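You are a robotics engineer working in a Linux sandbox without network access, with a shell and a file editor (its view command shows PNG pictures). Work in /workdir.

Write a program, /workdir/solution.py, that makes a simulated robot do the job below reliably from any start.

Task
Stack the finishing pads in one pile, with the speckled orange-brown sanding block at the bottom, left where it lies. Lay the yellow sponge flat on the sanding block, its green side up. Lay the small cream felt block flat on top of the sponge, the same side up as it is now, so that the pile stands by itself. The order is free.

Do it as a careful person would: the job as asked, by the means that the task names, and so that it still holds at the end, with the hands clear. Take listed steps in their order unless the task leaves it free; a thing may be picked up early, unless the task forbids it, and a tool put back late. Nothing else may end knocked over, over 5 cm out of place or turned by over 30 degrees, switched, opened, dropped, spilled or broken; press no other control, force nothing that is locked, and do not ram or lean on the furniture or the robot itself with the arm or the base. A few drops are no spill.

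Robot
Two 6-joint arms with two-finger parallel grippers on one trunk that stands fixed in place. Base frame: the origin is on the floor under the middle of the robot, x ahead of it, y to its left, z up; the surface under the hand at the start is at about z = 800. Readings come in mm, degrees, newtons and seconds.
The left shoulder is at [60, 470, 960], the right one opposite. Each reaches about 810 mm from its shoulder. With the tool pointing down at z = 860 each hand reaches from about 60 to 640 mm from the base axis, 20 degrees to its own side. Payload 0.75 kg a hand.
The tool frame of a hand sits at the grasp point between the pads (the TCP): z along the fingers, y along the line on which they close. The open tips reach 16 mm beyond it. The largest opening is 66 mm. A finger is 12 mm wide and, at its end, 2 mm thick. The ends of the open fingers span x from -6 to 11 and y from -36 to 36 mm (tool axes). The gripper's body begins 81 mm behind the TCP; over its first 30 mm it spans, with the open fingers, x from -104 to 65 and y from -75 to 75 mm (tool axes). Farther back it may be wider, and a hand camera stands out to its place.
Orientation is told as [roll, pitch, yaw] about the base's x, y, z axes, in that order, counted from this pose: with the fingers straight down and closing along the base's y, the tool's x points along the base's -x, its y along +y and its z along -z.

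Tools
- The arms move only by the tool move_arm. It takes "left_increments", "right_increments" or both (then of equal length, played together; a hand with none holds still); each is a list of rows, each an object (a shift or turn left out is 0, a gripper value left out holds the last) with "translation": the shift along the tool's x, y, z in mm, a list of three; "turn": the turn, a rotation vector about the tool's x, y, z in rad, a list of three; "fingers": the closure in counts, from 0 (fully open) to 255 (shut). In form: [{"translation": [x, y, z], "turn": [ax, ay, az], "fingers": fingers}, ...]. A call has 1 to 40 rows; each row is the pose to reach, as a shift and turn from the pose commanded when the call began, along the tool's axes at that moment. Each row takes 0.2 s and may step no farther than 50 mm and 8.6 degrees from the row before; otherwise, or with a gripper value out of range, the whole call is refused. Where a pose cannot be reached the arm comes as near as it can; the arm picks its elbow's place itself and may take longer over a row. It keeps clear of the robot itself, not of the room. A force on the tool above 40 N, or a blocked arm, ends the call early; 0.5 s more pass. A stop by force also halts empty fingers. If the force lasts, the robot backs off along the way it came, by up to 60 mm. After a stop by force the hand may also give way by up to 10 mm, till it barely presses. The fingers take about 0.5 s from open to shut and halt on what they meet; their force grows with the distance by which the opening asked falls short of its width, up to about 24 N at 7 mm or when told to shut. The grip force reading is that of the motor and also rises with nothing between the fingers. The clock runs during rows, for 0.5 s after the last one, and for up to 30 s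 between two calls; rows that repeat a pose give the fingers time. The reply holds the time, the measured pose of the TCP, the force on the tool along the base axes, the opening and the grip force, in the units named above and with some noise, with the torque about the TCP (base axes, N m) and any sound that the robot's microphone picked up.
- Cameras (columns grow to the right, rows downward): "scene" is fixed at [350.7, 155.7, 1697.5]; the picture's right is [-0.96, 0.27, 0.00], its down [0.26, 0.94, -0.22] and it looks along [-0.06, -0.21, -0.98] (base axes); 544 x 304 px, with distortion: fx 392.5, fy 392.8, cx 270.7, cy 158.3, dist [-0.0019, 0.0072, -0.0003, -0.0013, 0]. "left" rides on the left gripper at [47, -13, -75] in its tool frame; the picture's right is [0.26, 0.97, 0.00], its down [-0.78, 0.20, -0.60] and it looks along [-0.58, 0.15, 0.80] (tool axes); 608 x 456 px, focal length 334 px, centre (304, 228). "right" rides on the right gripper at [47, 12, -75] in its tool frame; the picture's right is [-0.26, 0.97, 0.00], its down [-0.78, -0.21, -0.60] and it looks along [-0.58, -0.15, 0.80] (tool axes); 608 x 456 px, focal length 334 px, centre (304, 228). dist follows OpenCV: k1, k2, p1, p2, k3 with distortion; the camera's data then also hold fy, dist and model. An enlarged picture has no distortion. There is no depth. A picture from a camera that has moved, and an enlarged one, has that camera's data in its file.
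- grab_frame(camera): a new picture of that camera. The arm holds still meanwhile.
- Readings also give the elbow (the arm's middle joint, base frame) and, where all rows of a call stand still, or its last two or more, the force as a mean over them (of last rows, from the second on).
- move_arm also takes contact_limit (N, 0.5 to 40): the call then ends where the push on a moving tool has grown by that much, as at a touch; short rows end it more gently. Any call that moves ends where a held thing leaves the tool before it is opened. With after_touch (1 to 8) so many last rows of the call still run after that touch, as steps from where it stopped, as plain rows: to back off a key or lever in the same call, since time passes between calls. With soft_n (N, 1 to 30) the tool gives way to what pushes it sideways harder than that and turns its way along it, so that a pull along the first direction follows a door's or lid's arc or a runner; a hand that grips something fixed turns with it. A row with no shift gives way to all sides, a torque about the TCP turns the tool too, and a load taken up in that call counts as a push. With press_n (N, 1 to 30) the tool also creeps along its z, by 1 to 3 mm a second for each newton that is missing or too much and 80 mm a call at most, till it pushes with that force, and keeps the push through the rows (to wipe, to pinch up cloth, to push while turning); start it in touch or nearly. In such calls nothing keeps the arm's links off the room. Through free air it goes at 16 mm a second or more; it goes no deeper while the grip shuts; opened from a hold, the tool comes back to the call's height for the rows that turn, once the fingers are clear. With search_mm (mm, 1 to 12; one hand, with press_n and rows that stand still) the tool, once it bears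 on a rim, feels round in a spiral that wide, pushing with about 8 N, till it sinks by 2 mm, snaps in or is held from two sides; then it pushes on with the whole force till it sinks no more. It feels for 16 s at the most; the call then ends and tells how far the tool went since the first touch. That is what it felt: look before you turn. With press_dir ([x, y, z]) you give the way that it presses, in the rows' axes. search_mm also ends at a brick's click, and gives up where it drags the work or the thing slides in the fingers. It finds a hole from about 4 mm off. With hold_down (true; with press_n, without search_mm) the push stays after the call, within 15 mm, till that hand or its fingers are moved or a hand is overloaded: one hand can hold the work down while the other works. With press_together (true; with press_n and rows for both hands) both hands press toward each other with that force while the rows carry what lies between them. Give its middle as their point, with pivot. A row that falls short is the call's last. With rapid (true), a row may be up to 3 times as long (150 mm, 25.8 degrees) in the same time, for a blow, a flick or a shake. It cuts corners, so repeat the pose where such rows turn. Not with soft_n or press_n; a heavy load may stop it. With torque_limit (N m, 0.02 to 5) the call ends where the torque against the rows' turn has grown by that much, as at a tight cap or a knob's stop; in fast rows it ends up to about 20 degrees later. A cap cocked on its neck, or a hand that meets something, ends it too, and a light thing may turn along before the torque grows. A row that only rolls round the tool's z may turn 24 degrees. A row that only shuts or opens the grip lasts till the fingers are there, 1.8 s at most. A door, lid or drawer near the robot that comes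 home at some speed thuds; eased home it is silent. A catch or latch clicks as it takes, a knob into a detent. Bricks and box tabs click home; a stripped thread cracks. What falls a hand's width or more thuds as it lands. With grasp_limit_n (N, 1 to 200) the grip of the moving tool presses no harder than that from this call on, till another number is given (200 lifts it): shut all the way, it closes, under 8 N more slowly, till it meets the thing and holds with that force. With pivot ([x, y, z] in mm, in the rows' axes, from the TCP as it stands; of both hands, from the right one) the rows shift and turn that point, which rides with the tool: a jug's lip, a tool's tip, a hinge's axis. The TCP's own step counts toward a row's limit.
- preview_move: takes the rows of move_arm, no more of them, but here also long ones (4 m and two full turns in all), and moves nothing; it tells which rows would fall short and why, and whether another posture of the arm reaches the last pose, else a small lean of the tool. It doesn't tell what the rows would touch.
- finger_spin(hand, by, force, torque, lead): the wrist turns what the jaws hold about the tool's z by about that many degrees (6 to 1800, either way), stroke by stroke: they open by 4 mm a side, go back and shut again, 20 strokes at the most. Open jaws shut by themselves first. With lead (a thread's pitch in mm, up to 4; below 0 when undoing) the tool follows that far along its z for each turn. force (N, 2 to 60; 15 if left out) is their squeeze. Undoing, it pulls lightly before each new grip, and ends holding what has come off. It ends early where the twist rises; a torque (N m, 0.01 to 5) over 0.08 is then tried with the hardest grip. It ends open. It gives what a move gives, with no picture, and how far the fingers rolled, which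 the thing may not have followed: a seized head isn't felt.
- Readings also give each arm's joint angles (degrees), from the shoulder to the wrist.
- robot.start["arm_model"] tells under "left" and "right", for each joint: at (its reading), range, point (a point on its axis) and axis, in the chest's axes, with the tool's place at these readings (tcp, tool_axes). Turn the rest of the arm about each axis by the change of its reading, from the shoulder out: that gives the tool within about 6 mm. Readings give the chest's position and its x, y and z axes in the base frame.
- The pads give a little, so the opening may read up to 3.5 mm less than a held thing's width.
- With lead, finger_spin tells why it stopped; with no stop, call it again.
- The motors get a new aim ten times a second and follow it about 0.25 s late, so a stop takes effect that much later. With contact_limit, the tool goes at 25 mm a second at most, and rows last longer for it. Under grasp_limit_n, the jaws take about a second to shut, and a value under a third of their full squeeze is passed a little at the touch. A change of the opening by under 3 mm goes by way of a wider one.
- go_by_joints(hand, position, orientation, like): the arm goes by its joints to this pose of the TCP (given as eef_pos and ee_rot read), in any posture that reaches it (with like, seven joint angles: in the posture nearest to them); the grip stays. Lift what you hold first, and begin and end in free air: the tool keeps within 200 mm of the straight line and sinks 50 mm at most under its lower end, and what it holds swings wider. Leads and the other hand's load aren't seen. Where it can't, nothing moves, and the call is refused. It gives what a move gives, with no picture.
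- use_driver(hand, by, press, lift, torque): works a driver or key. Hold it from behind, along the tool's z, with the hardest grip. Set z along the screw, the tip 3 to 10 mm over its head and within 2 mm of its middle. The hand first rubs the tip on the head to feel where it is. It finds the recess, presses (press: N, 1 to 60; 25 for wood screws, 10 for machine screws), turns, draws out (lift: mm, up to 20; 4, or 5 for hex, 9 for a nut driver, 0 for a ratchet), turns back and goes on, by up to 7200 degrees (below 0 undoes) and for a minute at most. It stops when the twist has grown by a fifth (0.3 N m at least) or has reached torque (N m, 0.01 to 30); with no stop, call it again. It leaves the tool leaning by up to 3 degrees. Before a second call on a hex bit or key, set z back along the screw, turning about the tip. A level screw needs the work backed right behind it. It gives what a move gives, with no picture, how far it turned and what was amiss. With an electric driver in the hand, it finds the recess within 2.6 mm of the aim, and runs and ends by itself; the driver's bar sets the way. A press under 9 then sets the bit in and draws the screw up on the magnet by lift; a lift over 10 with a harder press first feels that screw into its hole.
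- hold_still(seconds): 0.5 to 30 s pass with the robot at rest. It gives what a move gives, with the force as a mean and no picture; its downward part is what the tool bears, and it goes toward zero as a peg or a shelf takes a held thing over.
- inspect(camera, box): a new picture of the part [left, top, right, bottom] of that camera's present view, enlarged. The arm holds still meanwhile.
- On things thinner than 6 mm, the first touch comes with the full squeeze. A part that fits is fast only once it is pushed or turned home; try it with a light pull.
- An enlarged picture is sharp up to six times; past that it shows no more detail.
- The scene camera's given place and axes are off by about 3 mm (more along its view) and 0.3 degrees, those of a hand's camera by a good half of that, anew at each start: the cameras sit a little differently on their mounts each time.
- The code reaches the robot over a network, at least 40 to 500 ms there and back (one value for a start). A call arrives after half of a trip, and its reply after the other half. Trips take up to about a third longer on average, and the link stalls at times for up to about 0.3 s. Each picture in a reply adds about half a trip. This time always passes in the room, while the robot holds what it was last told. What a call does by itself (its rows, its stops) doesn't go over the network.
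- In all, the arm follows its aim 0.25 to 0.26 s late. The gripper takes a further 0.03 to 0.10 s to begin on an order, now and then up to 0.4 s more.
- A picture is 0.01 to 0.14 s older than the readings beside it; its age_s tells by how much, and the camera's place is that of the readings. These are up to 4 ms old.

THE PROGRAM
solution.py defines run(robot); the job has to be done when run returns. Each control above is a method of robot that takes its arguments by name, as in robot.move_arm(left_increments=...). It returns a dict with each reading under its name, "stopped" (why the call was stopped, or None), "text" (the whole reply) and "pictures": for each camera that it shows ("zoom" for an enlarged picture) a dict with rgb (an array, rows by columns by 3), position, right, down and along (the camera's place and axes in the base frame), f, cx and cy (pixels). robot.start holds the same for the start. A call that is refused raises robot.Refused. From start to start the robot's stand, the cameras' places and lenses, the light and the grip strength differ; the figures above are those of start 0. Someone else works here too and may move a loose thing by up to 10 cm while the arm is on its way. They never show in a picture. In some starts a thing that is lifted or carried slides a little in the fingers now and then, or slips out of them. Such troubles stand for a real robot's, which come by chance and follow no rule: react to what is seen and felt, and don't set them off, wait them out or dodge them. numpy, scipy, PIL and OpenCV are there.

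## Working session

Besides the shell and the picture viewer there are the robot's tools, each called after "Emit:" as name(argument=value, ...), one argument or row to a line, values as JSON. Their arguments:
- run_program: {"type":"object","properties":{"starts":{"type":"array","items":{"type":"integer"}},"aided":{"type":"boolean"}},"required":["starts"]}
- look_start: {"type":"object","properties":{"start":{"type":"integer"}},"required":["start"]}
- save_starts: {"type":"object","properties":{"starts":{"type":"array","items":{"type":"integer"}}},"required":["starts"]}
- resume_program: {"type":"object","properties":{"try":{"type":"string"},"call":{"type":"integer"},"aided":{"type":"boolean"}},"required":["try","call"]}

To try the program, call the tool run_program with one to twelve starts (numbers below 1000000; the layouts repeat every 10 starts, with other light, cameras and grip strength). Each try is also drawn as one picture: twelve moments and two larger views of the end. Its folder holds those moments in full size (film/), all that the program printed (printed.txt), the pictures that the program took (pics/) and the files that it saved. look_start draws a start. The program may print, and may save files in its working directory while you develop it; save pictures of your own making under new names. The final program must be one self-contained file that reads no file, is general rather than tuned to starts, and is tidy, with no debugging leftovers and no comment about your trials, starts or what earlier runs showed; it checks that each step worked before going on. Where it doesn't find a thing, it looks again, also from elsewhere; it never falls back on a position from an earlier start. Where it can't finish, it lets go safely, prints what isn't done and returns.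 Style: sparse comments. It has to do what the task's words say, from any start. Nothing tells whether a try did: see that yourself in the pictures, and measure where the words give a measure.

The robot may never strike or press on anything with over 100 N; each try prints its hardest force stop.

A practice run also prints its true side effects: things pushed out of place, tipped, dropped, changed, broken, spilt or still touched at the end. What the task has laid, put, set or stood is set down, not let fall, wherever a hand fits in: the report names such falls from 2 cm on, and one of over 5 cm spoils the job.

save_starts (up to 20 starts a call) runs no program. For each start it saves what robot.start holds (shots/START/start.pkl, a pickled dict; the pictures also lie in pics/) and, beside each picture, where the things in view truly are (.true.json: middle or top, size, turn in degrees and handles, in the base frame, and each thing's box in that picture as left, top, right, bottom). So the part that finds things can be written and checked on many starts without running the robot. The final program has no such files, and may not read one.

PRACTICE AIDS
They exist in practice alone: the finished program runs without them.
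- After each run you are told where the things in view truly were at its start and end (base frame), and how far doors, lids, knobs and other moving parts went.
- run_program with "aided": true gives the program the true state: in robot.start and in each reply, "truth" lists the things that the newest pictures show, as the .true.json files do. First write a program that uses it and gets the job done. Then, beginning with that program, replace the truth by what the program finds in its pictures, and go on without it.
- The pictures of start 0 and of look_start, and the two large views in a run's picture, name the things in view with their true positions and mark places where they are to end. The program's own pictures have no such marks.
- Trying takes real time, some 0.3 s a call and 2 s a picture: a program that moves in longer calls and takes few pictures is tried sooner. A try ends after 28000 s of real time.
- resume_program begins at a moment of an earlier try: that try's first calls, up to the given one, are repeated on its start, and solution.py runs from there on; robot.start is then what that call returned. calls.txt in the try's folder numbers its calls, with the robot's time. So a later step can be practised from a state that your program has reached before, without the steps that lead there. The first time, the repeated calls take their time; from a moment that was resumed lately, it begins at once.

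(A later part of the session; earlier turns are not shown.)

```bash
cd /workdir; cat my/p1.py; cat my/p2.py
```

```text
"""Stack the sponge on the sanding block and the felt block on the sponge.

Lengths are in mm and poses are 4x4 matrices in the base frame. A pad's frame
sits at its centre, with x along its length and z up.
"""
import itertools

import cv2
import numpy as np
from numpy.linalg import inv, norm
from scipy.spatial.transform import Rotation

TABLE = 800.0
OPENING = 66.0


# ---------------------------------------------------------------- geometry

def turn(vector):
    return cv2.Rodrigues(np.array(vector, float))[0]


def rotvec(R):
    return Rotation.from_matrix(R[:3, :3]).as_rotvec()


def orthonormal(R):
    return turn(rotvec(np.array(R)))


def pose(R=np.eye(3), p=(0, 0, 0)):
    T = np.eye(4)
    T[:3, :3], T[:3, 3] = R, p
    return T


def flat(x=0, y=0, z=0, yaw=0):
    return pose(turn([0, 0, yaw]), (x, y, z))


def apply(T, points):
    return np.asarray(points, float) @ T[:3, :3].T + T[:3, 3]


def yaw_of(T):
    return np.arctan2(T[1, 0], T[0, 0])


def tilt_of(T):
    return np.degrees(np.arccos(np.clip(T[2, 2], -1, 1)))


def levelled(T):
    return flat(*T[:3, 3], yaw_of(T))


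def facing(T, other):
    """The same pad pose, taken from the end that matches the other pose."""
    return T if T[:3, 0] @ other[:3, 0] >= 0 else T @ flat(yaw=np.pi)


def near(A, B, mm, degrees):
    D = inv(A) @ facing(B, A)
    return norm(D[:3, 3]) < mm and np.degrees(norm(rotvec(D))) < degrees


def between(A, B, mm, degrees):
    """Poses on the straight way from A to B, at most mm and degrees apart."""
    w, d = rotvec(B @ inv(A)), B[:3, 3] - A[:3, 3]
    n = int(max(norm(d) / mm, np.degrees(norm(w)) / degrees)) + 1
    return [pose(turn(w * k / n) @ A[:3, :3], A[:3, 3] + d * k / n) for k in range(1, n + 1)]


def ramp(value, zero, one):
    return np.clip((value - zero) / (one - zero), 0, 1)


def rounded_box(length, width, low, high, corner, edge):
    points = []
    for z, up in ((high - edge, 1), (low + edge, -1)):
        for b in np.radians([0, 30, 60, 90]):
            r = corner - edge + edge * np.cos(b)
            for quarter, (sx, sy) in enumerate(((1, 1), (-1, 1), (-1, -1), (1, -1))):
                for a in np.radians(90 * quarter + np.arange(0, 91, 30)):
                    points.append((sx * (length / 2 - corner) + r * np.cos(a),
                                   sy * (width / 2 - corner) + r * np.sin(a),
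                                   z + up * edge * np.sin(b)))
    return np.array(points)


class Pad:
    """A pad's size, and the upper layer whose outline shows in its colour."""

    def __init__(self, name, colour, size, layer, corner, edge):
        self.name, self.colour = name, colour
        self.length, self.width, self.height = size
        top = self.height / 2
        self.layer = rounded_box(self.length, self.width, top - layer, top, corner, edge)
        self.body = rounded_box(self.length, self.width, -top, top, corner, edge)
        grid = np.mgrid[-.4:.41:.1, -.4:.41:.1].reshape(2, -1).T
        self.face = np.c_[grid * size[:2], np.full(len(grid), top)]

    def distance(self, place, points, axes=3):
        """How far outside the pad the points lie; with axes=2, as seen from above."""
        half = np.array([self.length, self.width, self.height]) / 2
        return (abs(apply(inv(place), points)) - half)[..., :axes].max(-1)

    def overlaps(self, place, other, other_place, margin=0):
        return other.distance(other_place, apply(place, self.face * 1.25), 2).min() < margin


BLOCK = Pad('sanding block', 'cork', (110, 62, 30), 26, 3, 3)
SPONGE = Pad('sponge', 'green', (96, 66, 32), 7, 7, 2)
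FELT = Pad('felt block', 'cream', (70, 50, 22), 8, 4, 4)
PILE = (BLOCK, SPONGE, FELT)


# ------------------------------------------------------------------ vision

def sample(image, uv):
    uv = np.atleast_3d(uv.T).T.astype(np.float32)
    return cv2.remap(image, uv[..., 0], uv[..., 1], cv2.INTER_LINEAR).squeeze()


class View:
    """A picture with its camera model, colour maps and a mask of usable pixels."""

    def __init__(self, picture):
        self.rgb = picture['rgb']
        axes = np.array([picture['right'], picture['down'], picture['along']]).T
        self.pose = pose(orthonormal(axes), picture['position'])
        self.focal = np.array([picture['f'], picture.get('fy', picture['f'])])
        self.centre = np.array([picture['cx'], picture['cy']]) - .5
        self.dist = picture.get('dist')

        log = np.log(cv2.GaussianBlur(self.rgb.astype(np.float32), (0, 0), .8) + 8)
        light = log.mean(2)
        red, blue = log[..., 0] - log[..., 1], log[..., 2] - log[..., 1]
        grey = (light > np.log(90)) & (light < np.log(235)) & (abs(red) < .22) & (abs(blue) < .28)
        if grey.mean() < .02:
            grey[:] = True
        self.light, red, blue = (m - np.median(m[grey]) for m in (light, red, blue))
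        warm = red - blue
        white = np.exp(self.light - (red + blue) / 3 + np.minimum(0, np.minimum(red, blue)))
        pale = ramp(self.light, -.25, 0) * ramp(abs(warm + .07), .24, .17) * ramp(abs(red), .2, .1)
        self.contrast = {'green': ramp(-red, 0, .5), 'cork': ramp(warm, 0, .4), 'cream': white / .4}
        self.likeness = {
            'green': ramp(-red, .15, .3) * ramp(-blue, .02, .12),
            'cork': ramp(warm, .12, .22) * ramp(red, .55, .4) * ramp(blue, -.7, -.55),
            'cream': np.maximum(pale, ramp(np.float32(self.rgb.min(2)), 235, 250))}
        self.bare = (abs(self.light) < .3) & (abs(warm) < .15) & (abs(red) < .1)
        self.free = np.ones(light.shape, np.float32)

    def project(self, points):
        q = apply(inv(self.pose), points)
        xy = q[..., :2] / np.maximum(q[..., 2:], 5)
        if self.dist is not None:
            k1, k2, p1, p2, k3 = self.dist
            x, y = xy[..., 0], xy[..., 1]
            r = np.minimum(x * x + y * y, 2)
            gain = 1 + r * (k1 + r * (k2 + r * k3))
            xy = np.stack([x * gain + 2 * p1 * x * y + p2 * (r + 2 * x * x),
                           y * gain + p1 * (r + 2 * y * y) + 2 * p2 * x * y], -1)
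        return xy * self.focal + self.centre

    def share(self, image, points):
        return sample(image.astype(np.float32), self.project(points)).mean()

    def hide(self, points, margin):
        hull = cv2.convexHull(np.round(self.project(points)).astype(np.int32))
        cv2.fillConvexPoly(self.free, hull, 0)
        cv2.polylines(self.free, [hull], True, 0, 2 * margin)

    def hide_dark(self):
        """Mask large dark things such as the arms, but not the small shadows beside the pads."""
        dark = (self.light < -.5) & (self.contrast['green'] < .3)
        dark = cv2.morphologyEx(dark.astype(np.uint8), cv2.MORPH_OPEN, np.ones((5, 5)))
        _, labels, stats, _ = cv2.connectedComponentsWithStats(dark)
        dark[stats[labels, cv2.CC_STAT_AREA] < 1200] = 0
        self.free[cv2.dilate(dark, np.ones((5, 5))) > 0] = 0


def outline(view, T, shape, count=140):
    """Evenly spread points of the shape's silhouette, with outward normals in the picture."""
    uv = view.project(apply(T, shape))
    ring = cv2.convexHull(uv.astype(np.float32), returnPoints=False).ravel()
    ring = np.r_[ring, ring[0]]
    sides = np.diff(uv[ring], axis=0)
    lengths = np.hypot(*sides.T) + 1e-9
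    run_up = np.r_[0, np.cumsum(lengths)]
    at = (np.arange(count) + .5) * run_up[-1] / count
    k = np.searchsorted(run_up, at) - 1
    part = ((at - run_up[k]) / lengths[k])[:, None]
    along = sides[k] / lengths[k, None]
    return shape[ring[k]] * (1 - part) + shape[ring[k + 1]] * part, along[:, ::-1] * [1, -1]


def edges(view, image, uv, normals, reach, rising=False):
    """Offset and strength of the steepest fall along each normal, and whether the point is in sight.

    With rising, a rise counts too, unless it starts on the sponge's green.
    """
    steps = np.arange(-reach - 2, reach + 2.1, .5)
    lines = uv[:, None] + steps[:, None] * normals[:, None]
    across = normals[:, None, ::-1] * [-1, 1]
    profile = np.mean([sample(image, lines + k * across) for k in range(-2, 3)], 0)
    free = sample(view.free, lines) > .99
    free, steps = free[:, :-6] & free[:, 6:], steps[3:-3]
    fall = np.where(free, profile[:, :-6] - profile[:, 6:], 0)
    if rising:
        fall = np.maximum(fall, -fall * (sample(view.contrast['green'], lines[:, :-6]) < .25))
    i = np.arange(len(uv))
    k = np.argmax(fall[:, 1:-1] * np.exp(-.5 * (steps[1:-1] / reach) ** 2), 1) + 1
    a, b, c = fall[i, k - 1], fall[i, k], fall[i, k + 1]
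    offset = steps[k] + .5 * np.clip(.5 * (a - c) / np.minimum(a - 2 * b + c, -1e-6), -1, 1)
    return offset, b * (free[i, k - 1] & free[i, k + 1]), free[:, len(steps) // 2]


class Fit:
    """A pad's pose, drawn from a guess onto its outline in a view.

    slack holds the spread of the guess: shifts in mm, then turns in degrees, in the pad's axes.
    """

    def __init__(self, view, pad, guess, slack, reaches, rising=False, whole=False):
        prior = (np.array(slack) * np.repeat([1, np.pi / 180], 3)) ** -2.
        probes = np.repeat([.05, .001], 3)

        def moved(x):
            return guess @ pose(turn(x[3:]), x[:3])

        def misfit(x):
            return ((view.project(apply(moved(x), points)) - found) * normals).sum(1)

        x = np.zeros(6)
        for reach in reaches:
            points, normals = outline(view, moved(x), pad.body if whole else pad.layer)
            uv = view.project(apply(moved(x), points))
            offset, strength, in_sight = edges(view, view.contrast[pad.colour], uv, normals, reach, rising)
            found, trust = uv + offset[:, None] * normals, ramp(strength, .06, .26)
            for n in range(1, 5):
                r = misfit(x)
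                J = np.stack([(misfit(x + e) - r) / e.sum() for e in np.diag(probes)], 1)
                w = trust / (1 + (r / max(.8, reach / 2 / n)) ** 2) / 4
                x = x - np.linalg.solve(J.T @ (J * w[:, None]) + np.diag(prior), J.T @ (w * r) + prior * x)
        self.pose = moved(x)
        self.seen = in_sight.mean()
        self.match = trust[abs(misfit(x)) < 1.8].sum() / max(in_sight.sum(), 1)
        face = view.project(apply(self.pose, pad.face))
        free = sample(view.free, face)
        self.colour = (sample(view.likeness[pad.colour], face) * free).sum() / max(free.sum(), 1)


def candidates(view, pad, z, count=3, cell=3.5):
    """The likeliest flat poses of a pad centred at height z, by a search over the work area."""
    xs, ys = np.arange(200, 740, cell), np.arange(-500, 500, cell)
    uv = view.project(np.stack(np.meshgrid(xs, ys, z + pad.height / 2, indexing='ij'), -1)[:, :, 0])
    free, contrast, likeness = (sample(m, uv) for m in
                                (view.free, view.contrast[pad.colour], view.likeness[pad.colour]))
    layers = np.dstack([contrast * free, likeness * free, free])

    def means(region):
        sums = cv2.filter2D(layers, -1, np.float32(region / region.sum()), borderType=cv2.BORDER_CONSTANT)
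        seen = np.maximum(sums[..., 2], .01)
        return sums[..., 0] / seen, sums[..., 1] / seen, seen

    half = int((np.hypot(pad.length, pad.width) / 2 + 12) / cell)
    a, b = np.mgrid[-half:half + 1, -half:half + 1] * cell
    yaws, scores = np.radians(np.arange(0, 180, 10)), []
    for yaw in yaws:
        u, v = a * np.cos(yaw) + b * np.sin(yaw), b * np.cos(yaw) - a * np.sin(yaw)
        du, dv = abs(u) - pad.length / 2, abs(v) - pad.width / 2
        steps, weights = [], []
        for side, out in (((dv < 0) & (u > 0), du), ((dv < 0) & (u < 0), du),
                          ((du < 0) & (v > 0), dv), ((du < 0) & (v < 0), dv)):
            inner, outer = means(side & (abs(out + 7) < 5)), means(side & (abs(out - 7) < 5))
            steps.append(np.clip(inner[0] - outer[0], -1, 1))
            weights.append(ramp(np.minimum(inner[2], outer[2]), .1, .5))
        steps, weights = np.array(steps), np.array(weights)
        overall = (steps * weights).sum(0) / (weights.sum(0) + .5)
        weakest = np.where(weights > .5, steps, overall).min(0)
        _, alike, seen = means((du < -2) & (dv < -2))
        scores.append((overall + weakest) / 2 * alike ** 2 * ramp(seen, .15, .5))
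    best, which, poses = np.max(scores, 0), np.argmax(scores, 0), []
    for _ in range(count):
        i, j = np.unravel_index(best.argmax(), best.shape)
        if best[i, j] < .1:
            break
        poses.append((best[i, j], flat(xs[i], ys[j], z, yaws[which[i, j]])))
        cv2.circle(best, (int(j), int(i)), int(pad.width / 2 / cell), 0, -1)
    return poses


def search(view, pad, z, slack, reaches):
    """Fits of the pad anywhere in the view, the most convincing first."""
    rated = []
    for score, guess in candidates(view, pad, z):
        fit = Fit(view, pad, guess, slack, reaches)
        if fit.match > .55 and fit.colour > .6 and fit.seen > .25:
            rated.append((score * fit.match * fit.colour * fit.seen ** .5, fit))
    return [fit for _, fit in sorted(rated, key=lambda pair: -pair[0])]


# -------------------------------------------------------------------- arms

def tool(x, z, lean):
    """Tool pose in a pad's frame: fingertips at (x, 0, z), pointing down and toward +x by lean degrees.

    Held this way round, the hand's camera looks straight down between the fingers.
    """
    R = turn([0, -np.radians(lean), 0]) @ np.diag([1., -1, -1])
    return pose(R, [x, 0, z] - R @ (-1.2, 0, 15.5))


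def finger(side, width):
    """Corners of a finger's silhouette in the tool frame, from its root round the tip and back."""
    corners = np.array([(15.7, 17.5, -20), (8.4, 2.7, 15.4), (8.4, 0, 15.4), (-1.2, 0, 15.5), (-13.8, 3.5, -20)])
    return (corners + (0, width / 2, 0)) * (1, side, 1)


def mount_shift(view, width):
    """The camera's offset from its stated place, seen from the fingers' edges; the view is in the tool frame."""
    part = np.linspace(.15, .85, 10)[:, None]
    points, along = [], []
    for side, k in itertools.product((1, -1), (0, 2, 3)):
        a, b = finger(side, width)[k:k + 2]
        points.append(a + part * (b - a))
        along.append(np.tile(side * (b - a), (len(part), 1)))
    points, along, shift = np.vstack(points), np.vstack(along), np.zeros(3)
    for reach in (24, 16, 10, 6, 4, 3):
        uv = view.project(points - shift)
        normals = (view.project(points - shift + .01 * along) - uv)[:, ::-1] * [-1, 1]
        normals /= norm(normals, axis=1, keepdims=True)
        offset, strength, _ = edges(view, -view.light, uv, normals, reach)
        J = np.stack([((view.project(points - shift - e) - uv) * normals).sum(1) / .1 for e in .1 * np.eye(3)], 1)
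        change = np.zeros(3)
        for n in range(1, 6):
            r = J @ change - offset
            w = (strength > .25) / (1 + (r / max(.7, reach / n ** 2)) ** 2)
            change = np.linalg.solve(J.T @ (J * w[:, None]) + np.eye(3), J.T @ (w * offset) - shift)
        shift += change
    return shift, np.mean((abs(r) < 1) & (strength > .25))


class Stopped(Exception):
    """A move ended early, or a check failed."""


class Arm:
    JOINTS = [0, 1, 3, 4, 5, 6]
    WRIST = (0, 0, -200)

    def __init__(self, robot, hand):
        self.robot, self.hand = robot, hand
        self.side = 1 if hand == 'left' else -1
        start = robot.start
        model = start['arm_model'][hand]
        chest = pose(orthonormal(start['chest axes']).T, start['chest position'])
        axes = np.array(model['axis'])[self.JOINTS] @ chest[:3, :3].T
        self.axes = axes / norm(axes, axis=1, keepdims=True)
        self.points = apply(chest, np.array(model['point'])[self.JOINTS])
        self.home_angles = np.radians(model['at'])[self.JOINTS]
        self.home = chest @ pose(orthonormal(model['tool_axes']).T, model['tcp'])
        self.limits = np.radians(model['range'])[self.JOINTS].T
        self.shoulder = self.points[1]

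        self.update(start)
        self.command = self.read
        self.way, self.bias = np.zeros(6), np.zeros(6)
        self.twist = np.eye(4)  # from the tool's orientation as read to the true one
        self.mount = inv(self.read) @ View(start['pictures'][hand]).pose
        self.shift, self.shift_quality = np.zeros(3), .3

    @property
    def now(self):
        return self.read @ self.twist

    def update(self, reply):
        R = Rotation.from_euler('xyz', reply[self.hand + '_ee_rot'], degrees=True).as_matrix()
        self.read = pose(R @ np.diag([-1., 1, -1]), reply[self.hand + '_eef_pos'])
        self.angles = self.solve(self.read, np.radians(reply[self.hand + '_joint angles'])[self.JOINTS])
        self.width = reply[self.hand + '_width']

    def forward(self, angles):
        T, axes, points = np.eye(4), [], []
        for axis, point, change in zip(self.axes, self.points, angles - self.home_angles):
            axes.append(T[:3, :3] @ axis)
            points.append(apply(T, point))
            R = turn(axis * change)
            T = T @ pose(R, point - R @ point)
        T = T @ self.home
        return T, np.r_[np.cross(axes, T[:3, 3] - points).T, 200 * np.array(axes).T]

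    def solve(self, goal, angles):
        for _ in range(30):
            T, J = self.forward(angles)
            error = np.r_[goal[:3, 3] - T[:3, 3], 200 * rotvec(goal @ inv(T))]
            if norm(error) < .01:
                break
            step = np.linalg.solve(J.T @ J + 30 * np.eye(6), J.T @ error)
            angles = np.clip(angles + step / max(1, abs(step).max() / .4), *self.limits)
        return angles

    def wrist(self, T):
        return apply(T @ self.twist.T, self.WRIST) - self.shoulder

    def heading(self, T):
        x, y, _ = self.wrist(T)
        return np.arctan2(y, x)

    def turnout(self, T):
        """The tool's yaw from the arm's heading; the wrist's roll cannot pass through 0 or 2 pi."""
        T_read = T @ self.twist.T
        return (np.arctan2(T_read[0, 1], -T_read[1, 1]) - self.heading(T)) % (2 * np.pi)

    def within_reach(self, T, stretch=597):
        x, y, z = self.wrist(T)
        excess = max(0, 1 - np.sqrt(max(stretch ** 2 - z ** 2, 0)) / np.hypot(x, y))
        return flat(-excess * x, -excess * y) @ T

    def lag(self, T):
        """How far gravity and friction leave each joint short of its aim, given the way it last turned."""
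        out = np.hypot(*self.wrist(T)[:2]) / 500 - 1
        sag = np.array([0, -.65 - 1.7 * out, .1 + .8 * out, 0, -.25, 0])
        friction = np.array([.2, 1.22 + .8 * out, .46, .12, .22, .16])
        return np.radians(sag + self.way * friction) + self.bias

    def send(self, rows, aim):
        try:
            reply = self.robot.move_arm(**{self.hand + '_increments': rows})
        except self.robot.Refused as why:
            raise Stopped(why)
        self.update(reply)
        self.command = aim
        if reply['stopped'] or not near(aim, self.read, 60, 12):
            self.command = self.forward(self.angles + self.lag(self.now))[0]
            raise Stopped(reply['stopped'] or f'the {self.hand} arm fell short')

    def go(self, *goals, step=25):
        """Move the tool along straight lines, at most step mm a row, and let it come to rest."""
        path = [self.now]
        for goal in goals:
            path += between(path[-1], self.within_reach(goal), step, min(5, .6 * step))
        angles = self.solve(self.read, self.angles)
        mark, aims = angles.copy(), [self.command]
        for T in map(self.within_reach, path[1:]):
            angles = self.solve(T @ self.twist.T, angles)
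            moving = abs(angles - mark) > np.radians(.03)
            self.way[moving], mark[moving] = np.sign(angles - mark)[moving], angles[moving]
            aims += between(aims[-1], self.forward(angles + self.lag(T))[0], 45, 8)
        if not near(self.forward(angles)[0] @ self.twist, path[-1], 10, 8):
            raise Stopped(f'the {self.hand} arm cannot get there')
        aims += aims[-1:] * 2
        for i in range(1, len(aims), 40):
            part = aims[i:i + 40]
            steps = [inv(self.command) @ T for T in part]
            self.send([{'translation': T[:3, 3].tolist(), 'turn': rotvec(T).tolist()} for T in steps], part[-1])
        self.bias += .6 * np.clip(angles - self.angles, -.015, .015)

    def travel(self, goal):
        """Go through free air, turning the way round that the wrist allows."""
        now = self.now
        swing = self.turnout(goal) + self.heading(goal) - self.turnout(now) - self.heading(now)
        middle = pose(turn([0, 0, swing / 2]) @ now[:3, :3], (now[:3, 3] + goal[:3, 3]) / 2)
        self.go(*([middle] if abs(swing) > 2.5 else []), goal, step=26)

    def slant(self, spot):
        """Look at a spot from above and from the shoulder's side."""
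        x, y, _ = spot - self.shoulder
        yaw = np.arctan2(y, x) + (.5 if self.turnout(self.now) < np.pi else -.5)
        self.travel(self.within_reach(flat(*spot, yaw) @ tool(-55, 100, 42), 585))
        return self.look()

    def park(self):
        rest = flat(280, 350 * self.side, TABLE + 190, -self.side * np.pi / 2) @ tool(0, 0, 20)
        if norm(self.now[:3, 3] - rest[:3, 3]) > 30:
            if self.now[2, 3] < TABLE + 125:
                self.go(flat(z=TABLE + 135 - self.now[2, 3]) @ self.now, step=15)
            self.travel(rest)

    def grip(self, closure):
        self.send([{'fingers': closure}] * 3, self.command)
        return self.width

    def pinch(self, closure):
        """Shut on a pad. On a soft one the jaws may hunt round their aim; then they open and shut afresh."""
        aim = OPENING * (1 - closure / 255)
        for _ in range(5):
            misses = [abs(self.grip(closure) - aim) for _ in range(2)]
            if max(misses) < .85 or min(misses) > 10:
                return
            self.grip(0)
        self.grip(closure)

    def look(self):
        view = View(self.robot.grab_frame(camera=self.hand)['pictures'][self.hand])
        self.read = view.pose @ inv(self.mount)
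        if self.width > OPENING - 1 and self.shift_quality < .7:
            view.pose = self.mount
            shift, quality = mount_shift(view, OPENING)
            if quality > self.shift_quality:
                self.shift, self.shift_quality = shift, quality
        view.pose = self.now @ pose(p=self.shift) @ self.mount
        for side in (1, -1):
            corners = finger(side, self.width)
            roots = corners[[0, 4]] + 1.1 * (corners[[0, 4]] - corners[[1, 3]])
            view.hide(apply(self.now, np.r_[corners, roots]), 4)
        return view

    def level(self, seen, yaw):
        """Learn the orientation error from a pad known to lie flat at this yaw; gives its corrected pose."""
        fix = pose(flat(yaw=yaw)[:3, :3] @ seen[:3, :3].T)
        change = pose(self.now[:3, :3].T @ fix[:3, :3] @ self.now[:3, :3])
        if np.degrees(norm(rotvec(self.twist @ change))) > 12:
            return seen
        relative = inv(self.now) @ seen
        self.twist = pose(orthonormal(self.twist @ change))
        return self.now @ relative
```

View /workdir/runs/030_start552377/film.png

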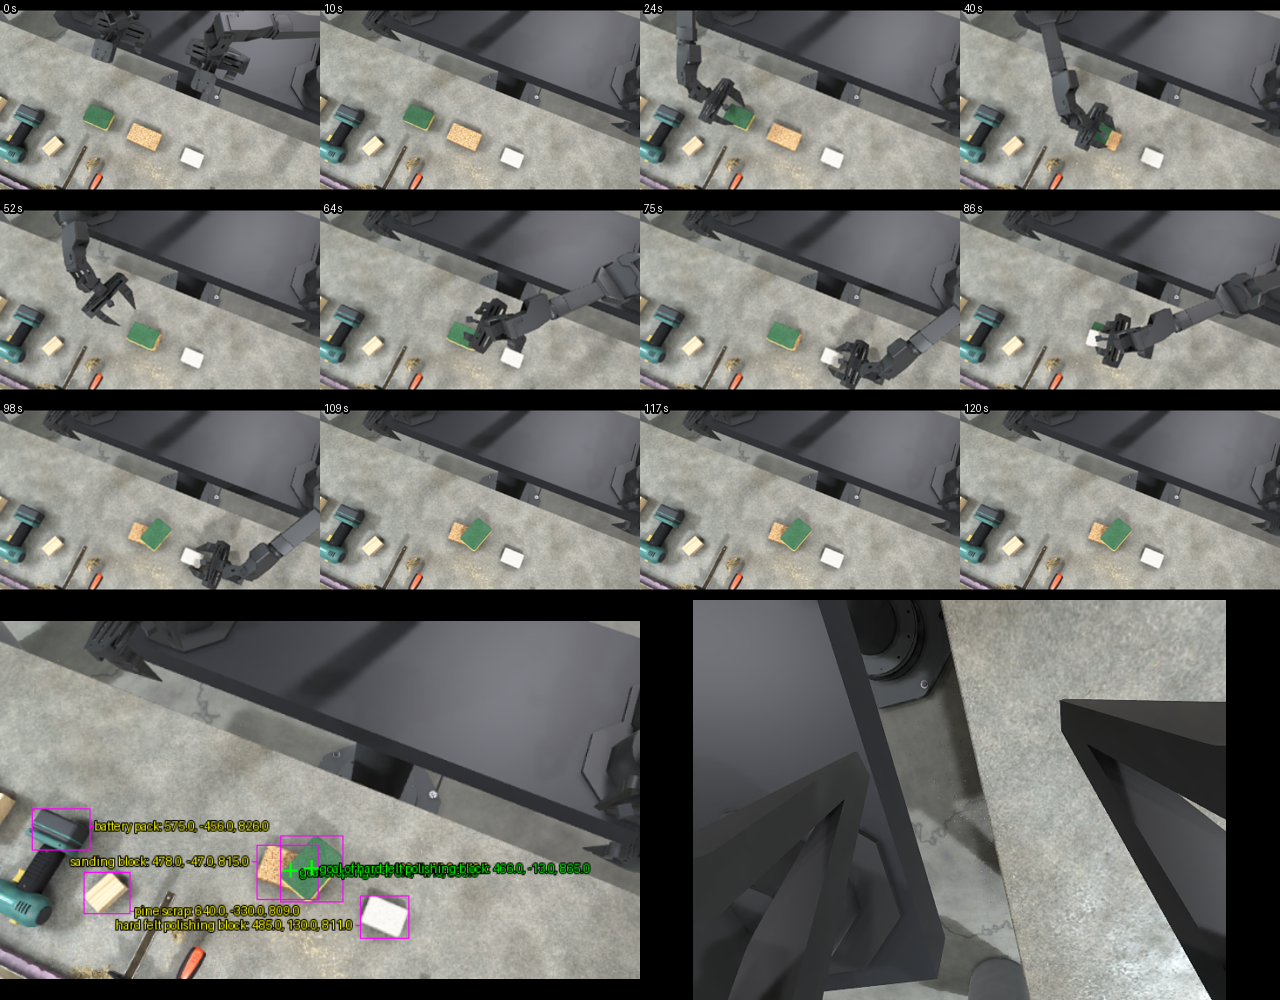

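```bash
cd /workdir; cat my/dev.py my/lib.py my/mk.sh; my/mk.sh
```

```text
# ---- development wrapper
import sys, pickle
_run, _Fit, _go, _plan, _level, _check, _print = run, Fit.__init__, Arm.go, Job.plan, Arm.level, Job.check_pile, print
np.set_printoptions(suppress=True, precision=1, linewidth=200)
class Spy:
    def __init__(s, r): s.r, s.start, s.Refused, s.n, s.t, s.truth = r, r.start, r.Refused, 0, 0, {}; s.note(r.start)
    def note(s, rep):
        s.t = rep.get('t', s.t)
        for x in rep.get('truth') or []:
            old = s.truth.get(x['name']); s.truth[x['name']] = x
            if old and x['name'] in NAME.values() and norm(np.subtract(old['centre'], x['centre'])) > 1.1:
                log('      truth', x['name'][:6], x['centre'], x.get('yaw', ''), x.get('tilt', ''), [int(c[2]) for c in x.get('corners', [])])
    def __getattr__(s, k):
        def f(**kw):
            rep = getattr(s.r, k)(**kw); s.n += 1; s.note(rep); s.last = rep
            if rep.get('stopped'): log('STOP', rep['stopped'], '|', rep['text'][:200].replace('\n', ' '))
            return rep
        return f
OUT = None; SPY = None; NAME = {BLOCK: 'sanding block', SPONGE: 'sponge', FELT: 'hard felt polishing block'}; FITS = []; MOVES = []
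def log(*a): _print('%3d %5.1f' % (SPY.n, SPY.t), *a, file=OUT, flush=True)
def fit_init(self, view, pad, guess, slack, reaches, *a, **k):
    _Fit(self, view, pad, guess, slack, reaches, *a, **k)
    who = sys._getframe(1).f_code.co_name; who = sys._getframe(2).f_code.co_name if who[0] == "<" else who; D = inv(guess) @ self.pose; t = SPY.truth.get(NAME[pad])
    if view.dist is None or self.match > .7:
        log('%-8s %-5s' % (who, pad.colour), 'm%.2f s%.2f c%.2f' % (self.match, self.seen, self.colour), 'at', self.pose[:3, 3].round(), 'd', D[:3, 3], np.degrees(rotvec(D)),
        '' if t is None else 'err %s' % (self.pose[:3, 3] - t['centre']).round())
    FITS.append(dict(n=SPY.n, who=who, pad=pad.colour, pose=self.pose, guess=guess, cam=view.pose, slack=slack, reaches=reaches, free=np.packbits(view.free > .5), q=(self.match, self.seen, self.colour), truth=t))
def go(self, *goals, **kw):
    before = self.solve(self.read, self.angles); cmd0 = self.solve(self.command, before)
    try: _go(self, *goals, **kw)
    finally:
        MOVES.append(dict(n=SPY.n, hand=self.hand, before=before, cmd0=cmd0, cmd=self.solve(self.command, self.angles), act=self.angles, way=self.way.copy(), step=kw.get('step'), goal=self.angles, force=SPY.last.get(self.hand + '_ft_force')))
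        D = inv(goals[-1]) @ self.now; d = self.now[:3, 3] - goals[-1][:3, 3]
        if norm(d) > (2 if kw.get('step', 25) < 20 else 9) or norm(rotvec(D)) > .05: log('   miss', self.hand, sys._getframe(1).f_code.co_name, d, np.degrees(rotvec(D)), 'stretch %d' % norm(self.wrist(self.now)))
def plan(self, *a):
    r = _plan(self, *a); log('plan', r[0].hand, r[1].lean, r[1].x, r[3][:3, 3].round(), 'yaw %.0f' % np.degrees(yaw_of(r[3])), 'stretch %d' % norm(r[0].wrist(r[3] @ r[1].clear))); return r
def level(self, *a):
    r = _level(self, *a); log('   twist', np.degrees(rotvec(self.twist)), 'shift', self.shift, '%.2f' % self.shift_quality); return r
def check(self, *a):
    _check(self, *a)
    for p, q in ((SPONGE, BLOCK), (FELT, SPONGE)):
        if p not in self.places or q not in self.places: continue
        D = inv(self.places[q]) @ self.places[p]; t = [SPY.truth.get(NAME[k]) for k in (p, q)]
        if norm(D[:2, 3]) < 60: log('PILE', p.colour, self.places[p][:3, 3] - self.places[q][:3, 3], 'tilt %.1f' % tilt_of(D), 'true', None if None in t else np.subtract(t[0]['centre'], t[1]['centre']))
Fit.__init__, Arm.go, Job.plan, Arm.level, Job.check_pile = fit_init, go, plan, level, check
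def print(*a, **k):
    log('SAY', *a); _print(*a, **k)
def run(robot):
    global SPY, OUT
    OUT = open('out.txt', 'w'); SPY = Spy(robot)
    try: _run(SPY)
    finally: pickle.dump(FITS, open('fits.pkl', 'wb')); pickle.dump(MOVES, open('moves.pkl', 'wb'))
import sys,pickle,glob,json; sys.path.insert(0,'/workdir/my')
from sol import *
np.set_printoptions(suppress=True,precision=1,linewidth=200)
P={'cork':BLOCK,'green':SPONGE,'cream':FELT}
def load(d,n):
    cs=[int(l.split()[0]) for l in open(d+'/calls.txt') if 'grab_frame' in l or 'inspect' in l]
    f=[x for x in sorted(glob.glob(f'{d}/pics/*.png')) if '/000_' not in x][cs.index(n)]; j=json.load(open(f[:-4]+'.json'))
    j['rgb']=cv2.imread(f)[:,:,::-1].copy(); return j
def view_of(d,f):
    v=View(load(d,f['n'])); v.pose=f['cam']; v.free=np.unpackbits(f['free'])[:v.free.size].reshape(v.free.shape).astype(np.float32); return v
def fits(d): return pickle.load(open(d+'/fits.pkl','rb'))
def draw(v,pad,T,im=None,col=(0,0,255)):
    im=v.rgb[:,:,::-1].copy() if im is None else im
    pts,_=outline(v,T,pad.layer,70)
    for u in v.project(apply(T,pts)): cv2.circle(im,tuple(int(round(x)) for x in u),1,col,-1)
    return im
def montage(ims,n=3,size=(486,365)):
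    ims=[cv2.resize(i,size,interpolation=cv2.INTER_AREA) for i in ims]
    while len(ims)%n: ims.append(ims[0]*0)
    cv2.imwrite('/workdir/my/a.png',np.vstack([np.hstack(ims[i:i+n]) for i in range(0,len(ims),n)]))
#!/bin/sh
cd /workdir
cat my/p1.py my/p2.py my/p3.py > my/sol.py
if [ "$1" = final ]; then cp my/sol.py solution.py; else cat my/sol.py my/dev.py $1 > solution.py; fi
python3 -m py_compile solution.py
python3 -c "import runpy; runpy.run_path(\"solution.py\")" && echo built
built
```

Emit:
run_program(
  starts=[552377],
  aided=true,
)

```text
start 552377: the program ran to its end; ended at 123 s after 65 calls; force stops 1, the hardest at 40 N; side effects: sponge doesn't lie flat; picture: runs/031_start552377/film.png
truly, at the start (base frame, mm): sponge middle [485.0, -230.0, 816.0]; sanding block middle [485.0, -50.0, 815.0], turned -90.0 degrees; hard felt polishing block middle [485.0, 130.0, 811.0], turned -90.0 degrees; pine scrap middle [640.0, -330.0, 809.0], turned -20.0 degrees
truly, at the end (base frame, mm): sponge middle [472.0, 25.0, 837.0]; sanding block middle [484.0, -50.0, 815.0], turned -90.0 degrees; hard felt polishing block middle [485.0, 132.0, 811.0], turned -90.0 degrees; battery pack middle [575.0, -456.0, 826.0], turned -90.0 degrees; pine scrap middle [640.0, -330.0, 809.0], turned -20.0 degrees
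truly, parts that move: driver trigger slides from 0 (shut) to 8 (open) mm: -0 at the start, -0 to -0 on the way, -0 at the end; right long clamp screw handle turns from -3024 (shut) to 1080 (open) degrees: -0 at the start, -0 to -0 on the way, -0 at the end; right long clamp clutch tab turns from 0 (shut) to 9 (open) degrees: -0 at the start, -0 to -0 on the way, -0 at the end; left long clamp screw handle turns from -3888 (shut) to 216 (open) degrees: 0 at the start, 0 to 0 on the way, 0 at the end; right long clamp sliding jaw slides from 68 (shut) to 1000 (open) mm: 871.4 at the start, 871.4 to 871.4 on the way, 871.4 at the end; right long clamp swivel pad slides from -21 (shut) to 8 (open) mm: -0 at the start, -0 to -0 on the way, -0 at the end; left long clamp clutch tab turns from 0 (shut) to 9 (open) degrees: -0 at the start, -0 to -0 on the way, -0 at the end; left long clamp sliding jaw slides from 68 (shut) to 1000 (open) mm: 876.5 at the start, 876.5 to 876.5 on the way, 876.5 at the end
Trying again: stopped in row 3 (left hand): the force on the tool passed its limit at 40 N (the readings are from after the stop); the commanded pose is now the measured one.
Trying again: the sponge is out of reach.
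Trying again: the sponge is out of reach.
Trying again: the sponge is out of reach.
Trying again: the sponge is out of reach.
Not done: the sponge is not known to lie on the sanding block.
Not done: the felt block is not known to lie on the sponge.
```

```bash
cd /workdir; cat runs/031_start552377/out.txt | cut -c1-260
```

```text
  3   9.7 search   cream m1.00 s1.00 c1.00 at [484. 130. 811.] d [-0.3 -0.7 -0. ] [-0.   0.   0.1] err [-1. -0. -0.]
  3   9.7 search   cream m0.83 s0.86 c0.91 at [ 641. -496.  811.] d [ 0.3 -3.6 -0. ] [-0.  -0.   7.2] err [ 156. -626.   -0.]
  3   9.7 search   cream m0.79 s0.86 c0.93 at [ 692. -188.  811.] d [ 0.6 -6.4  0. ] [ 0.  -0.  -8.6] err [ 207. -318.    0.]
  3   9.7 search   green m0.89 s1.00 c1.00 at [ 481. -226.  816.] d [ 0.6  2.2 -0. ] [-0.  -0.  -0.2] err [-4.  4. -0.]
  3   9.7 search   cork  m1.00 s1.00 c1.00 at [484. -49. 815.] d [-0.   3.1  0. ] [-0.  -0.  -0.3] err [-1.  1.  0.]
  3   9.7 plan right 33 50 [484. -49. 846.] yaw 90 stretch 570
  5  17.4 find_near cork  m1.00 s1.00 c1.00 at [482. -54. 812.] d [-5.7  1.4 -2.9] [1.7 1.6 0.4] err [-3. -4. -3.]
  5  17.4    twist [-1.6  1.6 -0.6] shift [-3.4 -0.8  3.9] 1.00
  7  19.1 find_near cork  m1.00 s1.00 c1.00 at [484. -50. 811.] d [ 0.8  1.5 -1.3] [-0.3  0.5  0.1] err [-1. -0. -4.]
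  7  19.1    twist [-1.4  2.1 -0.3] shift [-3.4 -0.8  3.9] 1.00
  9  22.0 find_near green m1.00 s1.00 c1.00 at [ 483. -231.  808.] d [-4.3 -1.2 -8.3] [-0.4  0.7  0.2] err [-2. -1. -8.]
  9  22.0    twist [-1.2  2.7  0.1] shift [-3.4 -0.8  3.9] 1.00
 11  23.9 find_near green m1.00 s1.00 c1.00 at [ 481. -228.  810.] d [1.1 0.3 2. ] [-0.8 -0.2  0.3] err [-4.  2. -6.]
 11  23.9    twist [-0.7  2.5  0.8] shift [-3.4 -0.8  3.9] 1.00
 12  26.8    miss right approach [-1.2  2.2  0.2] [ 0.3 -0.1 -0. ] stretch 471
 13  26.8 approach green m1.00 s0.66 c1.00 at [ 481. -230.  809.] d [-1.4 -0.3 -0.2] [-0.  -0.4  0.1] err [-4.  0. -7.]
 15  29.1 approach green m1.00 s0.44 c1.00 at [ 481. -229.  811.] d [0.8 0.2 1.2] [-0.   0.2  0.3] err [-4.  1. -5.]
 19  35.8       truth sponge [485.0, -231.0, 838.0]   [850, 826, 852, 850]
 20  35.8 track    green m1.00 s0.33 c1.00 at [ 481. -230.  832.] d [-0.   0.8 -1.8] [-0.2  0.4 -0.4] err [-4.  1. -6.]
 21  39.6       truth sponge [487.0, -75.0, 860.0]   [870, 873, 849, 846]
 22  39.6 track    green m1.02 s0.33 c1.00 at [484. -75. 853.] d [-0.3 -0.  -0.1] [-0.1  0.2  0.1] err [-3.  0. -7.]
 22  39.6 aim      cork  m0.95 s0.31 c1.00 at [483. -49. 810.] d [ 0.4  0.6 -0.2] [-0.   0.   0.3] err [-2.  1. -5.]
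 23  42.0       truth sponge [486.0, -49.0, 856.0]   [866, 870, 846, 843]
 24  42.0 track    green m1.02 s0.33 c1.00 at [483. -49. 850.] d [-0. -0.  0.] [-0.  -0.  -0.1] err [-3. -0. -6.]
 25  43.9       truth sponge [488.0, -50.0, 848.0]   [859, 861, 838, 835]
 26  45.8       truth sponge [488.0, -50.0, 846.0]   [859, 859, 859, 859]
 30  52.2 check_pile green m1.00 s1.00 c1.00 at [487. -47. 837.] d [ 1.8 -3.  -8.9] [-0.9  0.9  0. ] err [-1.  3. -9.]
 30  52.2 check_pile cork  m0.97 s0.24 c0.00 at [484. -49. 806.] d [-1.9  3.   0. ] [-0.  0.  0.] err [-1.  1. -9.]
 30  52.2 check_pile cork  m0.97 s0.24 c0.00 at [484. -49. 806.] d [-1.9  3.   0. ] [-0.  0.  0.] err [-1.  1. -9.]
 30  52.2 PILE green [ 3.   1.9 31. ] tilt 0.0 true [ 3.  0. 31.]
 32  56.0 search   cream m1.00 s1.00 c1.00 at [484. 130. 811.] d [-0.3 -0.7 -0. ] [-0.   0.   0.1] err [-1. -0. -0.]
 32  56.0 search   cream m0.79 s0.86 c0.93 at [ 692. -188.  811.] d [ 0.5 -6.4  0. ] [ 0.  -0.  -8.6] err [ 207. -318.    0.]
 32  56.0 search   cream m0.78 s0.49 c0.90 at [ 643. -496.  811.] d [-0.4 13.4  0. ] [ 0.  -0.  -0.1] err [ 158. -626.    0.]
 32  56.0 search   green m0.79 s1.00 c1.00 at [485. -48. 846.] d [ 0.4  2.1 -0. ] [-0.  -0.  -0.6] err [-3.  2. -0.]
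 32  56.0 plan left 35 -8 [487. -47. 873.] yaw -82 stretch 575
 34  64.5 find_near green m1.00 s0.81 c1.00 at [491. -64. 851.] d [17.6  3.9  4.9] [ 1.  -1.1  3.6] err [  3. -14.   5.]
 34  64.5    twist [-2.9 -1.1  2.3] shift [ 3.7 -3.2  0.6] 0.93
 36  66.3 find_near green m0.99 s0.80 c1.00 at [487. -62. 852.] d [-1.7  0.   1.8] [-0.6  0.3 -0.4] err [ -1. -12.   6.]
 36  66.3    twist [-2.2 -0.7  2.3] shift [ 3.7 -3.2  0.6] 0.93
 38  69.0 find_near cream m1.00 s1.00 c1.00 at [489. 124. 813.] d [5.3 5.  1.7] [0.7 0.2 0.4] err [ 4. -6.  2.]
 38  69.0    twist [-3.  -0.5  2.2] shift [ 3.7 -3.2  0.6] 0.93
 40  70.8 find_near cream m1.00 s1.00 c1.00 at [487. 125. 812.] d [-0.8 -0.4 -0.4] [ 0.5 -0.4 -0.1] err [ 2. -5.  1.]
 40  70.8    twist [-3.3 -1.   1.9] shift [ 3.7 -3.2  0.6] 0.93
 42  73.3 approach cream m0.97 s1.00 c0.88 at [487. 127. 812.] d [-1.8  0.2 -0.8] [0.1 0.2 0. ] err [ 2. -3.  1.]
 44  75.6 approach cream m0.92 s0.99 c0.93 at [487. 127. 811.] d [ 0.  -0.2 -0.9] [ 0.4 -0.1 -0. ] err [ 2. -3. -0.]
 46  78.5       truth hard f [487.0, 130.0, 812.0] -90.0 0 []
 48  81.4       truth hard f [487.0, 131.0, 833.0] -90.0 0 []
 49  81.4 track    cream m0.98 s0.77 c0.83 at [489. 128. 834.] d [-1.6 -0.1 -0.2] [0.2 0.7 0.2] err [ 2. -3.  1.]
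 50  86.4       truth hard f [510.0, -54.0, 890.0] -83.0 3 []
 51  86.4 track    cream m0.80 s0.76 c0.91 at [510. -68. 896.] d [ 2.   0.2 -1.9] [-0.4  3.8 -0.2] err [ -0. -14.   6.]
 51  86.4 aim      green m0.90 s0.40 c0.83 at [487. -64. 852.] d [ 1.3 -0.8  0.5] [ 0.  -0.1  0.2] err [ -1. -14.   6.]
 52  87.8       truth hard f [507.0, -56.0, 890.0] -83.0 3 []
 52  87.8 STOP stopped in row 3 (left hand): the force on the tool passed its limit at 40 N (the readings are from after the stop); the commanded pose is now the measured one | t: 87.8 left_eef_pos: [503.0, -50.5, 906.1] left_ee_rot: [-0.2, 36.6, 100.3] left_f
 52  87.8    miss left move [18.8 -3.5  0.8] [-0.7 -3.6  0.2] stretch 592
 53  87.8 track    cream m0.80 s0.76 c0.90 at [507. -68. 896.] d [ 0. -0.  0.] [-0.2  0.1 -0.1] err [ -0. -12.   5.]
 54  92.2       truth sponge [472.0, 25.0, 837.0]   [849, 825, 825, 849]
 54  92.2       truth hard f [486.0, 135.0, 877.0] -90.0 4 []
 54  92.2    miss left move [ -0.2   3.3 -21.3] [-0.7 -1.9 -1.2] stretch 471
 55  95.4       truth hard f [485.0, 133.0, 813.0] -90.0 4 []
 55  95.4    miss left move [-0.6  2.6 -5.4] [-0.3 -0.4 -0.5] stretch 460
 56  96.9       truth hard f [485.0, 132.0, 811.0] -90.0 0 []
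 58 100.2    miss left release [ -1.6   1.  -10.7] [-0.6 -0.9 -0.6] stretch 462
 58 100.2 SAY Trying again: stopped in row 3 (left hand): the force on the tool passed its limit at 40 N (the readings are from after the stop); the commanded pose is now the measured one.
 59 102.6    miss left park [-0.2 -0.2 -4.9] [-0.4 -0.3 -0.2] stretch 479
 61 106.1 search   cream m1.00 s1.00 c1.00 at [485. 132. 811.] d [-1.8 -1.1 -0. ] [-0.   0.  -0.2] err [-0. -0. -0.]
 61 106.1 search   cream m0.82 s0.86 c0.90 at [ 641. -496.  811.] d [ 0.4 -3.6 -0. ] [ 0.  -0.   7.1] err [ 156. -628.   -0.]
 61 106.1 search   cream m0.79 s0.86 c0.93 at [ 692. -188.  811.] d [ 0.6 -6.4  0. ] [ 0.  -0.  -8.5] err [ 207. -320.    0.]
 61 106.1 search   cork  m0.96 s0.79 c1.00 at [484. -49. 815.] d [-0.9 -0.1  0. ] [-0.   0.  -0.6] err [-0.  1.  0.]
 61 106.1 SAY Trying again: the sponge is out of reach.
 62 106.1 search   cream m1.00 s1.00 c1.00 at [485. 132. 811.] d [-1.8 -1.1 -0. ] [-0.   0.  -0.2] err [-0. -0. -0.]
 62 106.1 search   cream m0.80 s0.86 c0.93 at [ 692. -188.  811.] d [ 0.8 -6.5  0. ] [ 0.  -0.  -8.7] err [ 207. -320.    0.]
 62 106.1 search   cream m0.77 s0.49 c0.89 at [ 643. -495.  811.] d [-0.4 12.2  0. ] [ 0.  -0.   0.2] err [ 158. -627.    0.]
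 62 106.1 search   green m0.73 s1.00 c0.93 at [465.  26. 816.] d [-2.9  0.4 -0. ] [-0.  -0.   5.2] err [ -7.   1. -21.]
 62 106.1 search   cork  m1.00 s0.76 c1.00 at [484. -49. 815.] d [-0.8 -0.1  0. ] [-0.   0.  -0.6] err [-0.  1.  0.]
 62 106.1 SAY Trying again: the sponge is out of reach.
 63 106.1 search   cream m1.00 s1.00 c1.00 at [485. 132. 811.] d [-1.8 -1.1 -0. ] [-0.   0.  -0.2] err [-0. -0. -0.]
 63 106.1 search   cream m0.79 s0.86 c0.93 at [ 692. -188.  811.] d [ 0.7 -6.4  0. ] [ 0.  -0.  -8.5] err [ 207. -320.    0.]
 63 106.1 search   cream m0.76 s0.50 c0.90 at [ 642. -496.  811.] d [-0.1 13.3  0. ] [ 0.  -0.   0.4] err [ 157. -628.    0.]
 63 106.1 search   green m0.73 s1.00 c0.93 at [465.  26. 816.] d [-3.   0.4 -0. ] [-0.  -0.   5.1] err [ -7.   1. -21.]
 63 106.1 search   cork  m1.00 s0.76 c1.00 at [484. -49. 815.] d [-0.8 -0.1  0. ] [-0.   0.  -0.5] err [-0.  1.  0.]
 63 106.1 SAY Trying again: the sponge is out of reach.
 64 106.1 search   cream m1.00 s1.00 c1.00 at [485. 132. 811.] d [-1.8 -1.1 -0. ] [-0.   0.  -0.2] err [-0. -0. -0.]
 64 106.1 search   cream m0.80 s0.86 c0.93 at [ 692. -188.  811.] d [ 0.7 -6.4  0. ] [ 0.  -0.  -8.5] err [ 207. -320.    0.]
 64 106.1 search   cream m0.78 s0.50 c0.90 at [ 643. -496.  811.] d [-0.4 13.4  0. ] [ 0.  -0.  -0.1] err [ 158. -628.    0.]
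 64 106.1 search   green m0.73 s1.00 c0.93 at [465.  26. 816.] d [-2.8  0.5 -0. ] [-0.  -0.   5.2] err [ -7.   1. -21.]
 64 106.1 search   cork  m1.00 s0.76 c1.00 at [484. -49. 815.] d [-0.8 -0.1  0. ] [-0.   0.  -0.6] err [-0.  1.  0.]
 64 106.1 SAY Trying again: the sponge is out of reach.
 65 106.1 search   cream m1.00 s1.00 c1.00 at [485. 132. 811.] d [-1.8 -1.1 -0. ] [-0.   0.  -0.1] err [-0. -0. -0.]
 65 106.1 search   cream m0.79 s0.86 c0.93 at [ 692. -188.  811.] d [ 0.6 -6.4  0. ] [ 0.  -0.  -8.5] err [ 207. -320.    0.]
 65 106.1 search   cream m0.77 s0.49 c0.90 at [ 643. -495.  811.] d [-0.3 12.5  0. ] [ 0.  -0.   0.4] err [ 158. -627.    0.]
 65 106.1 search   green m0.73 s1.00 c0.93 at [465.  26. 816.] d [-3.   0.4 -0. ] [-0.  -0.   5.1] err [ -7.   1. -21.]
 65 106.1 search   cork  m1.00 s0.76 c1.00 at [484. -49. 815.] d [-0.8 -0.   0. ] [-0.   0.  -0.5] err [-0.  1.  0.]
 65 106.1 SAY Not done: the sponge is not known to lie on the sanding block.
 65 106.1 SAY Not done: the felt block is not known to lie on the sponge.
```

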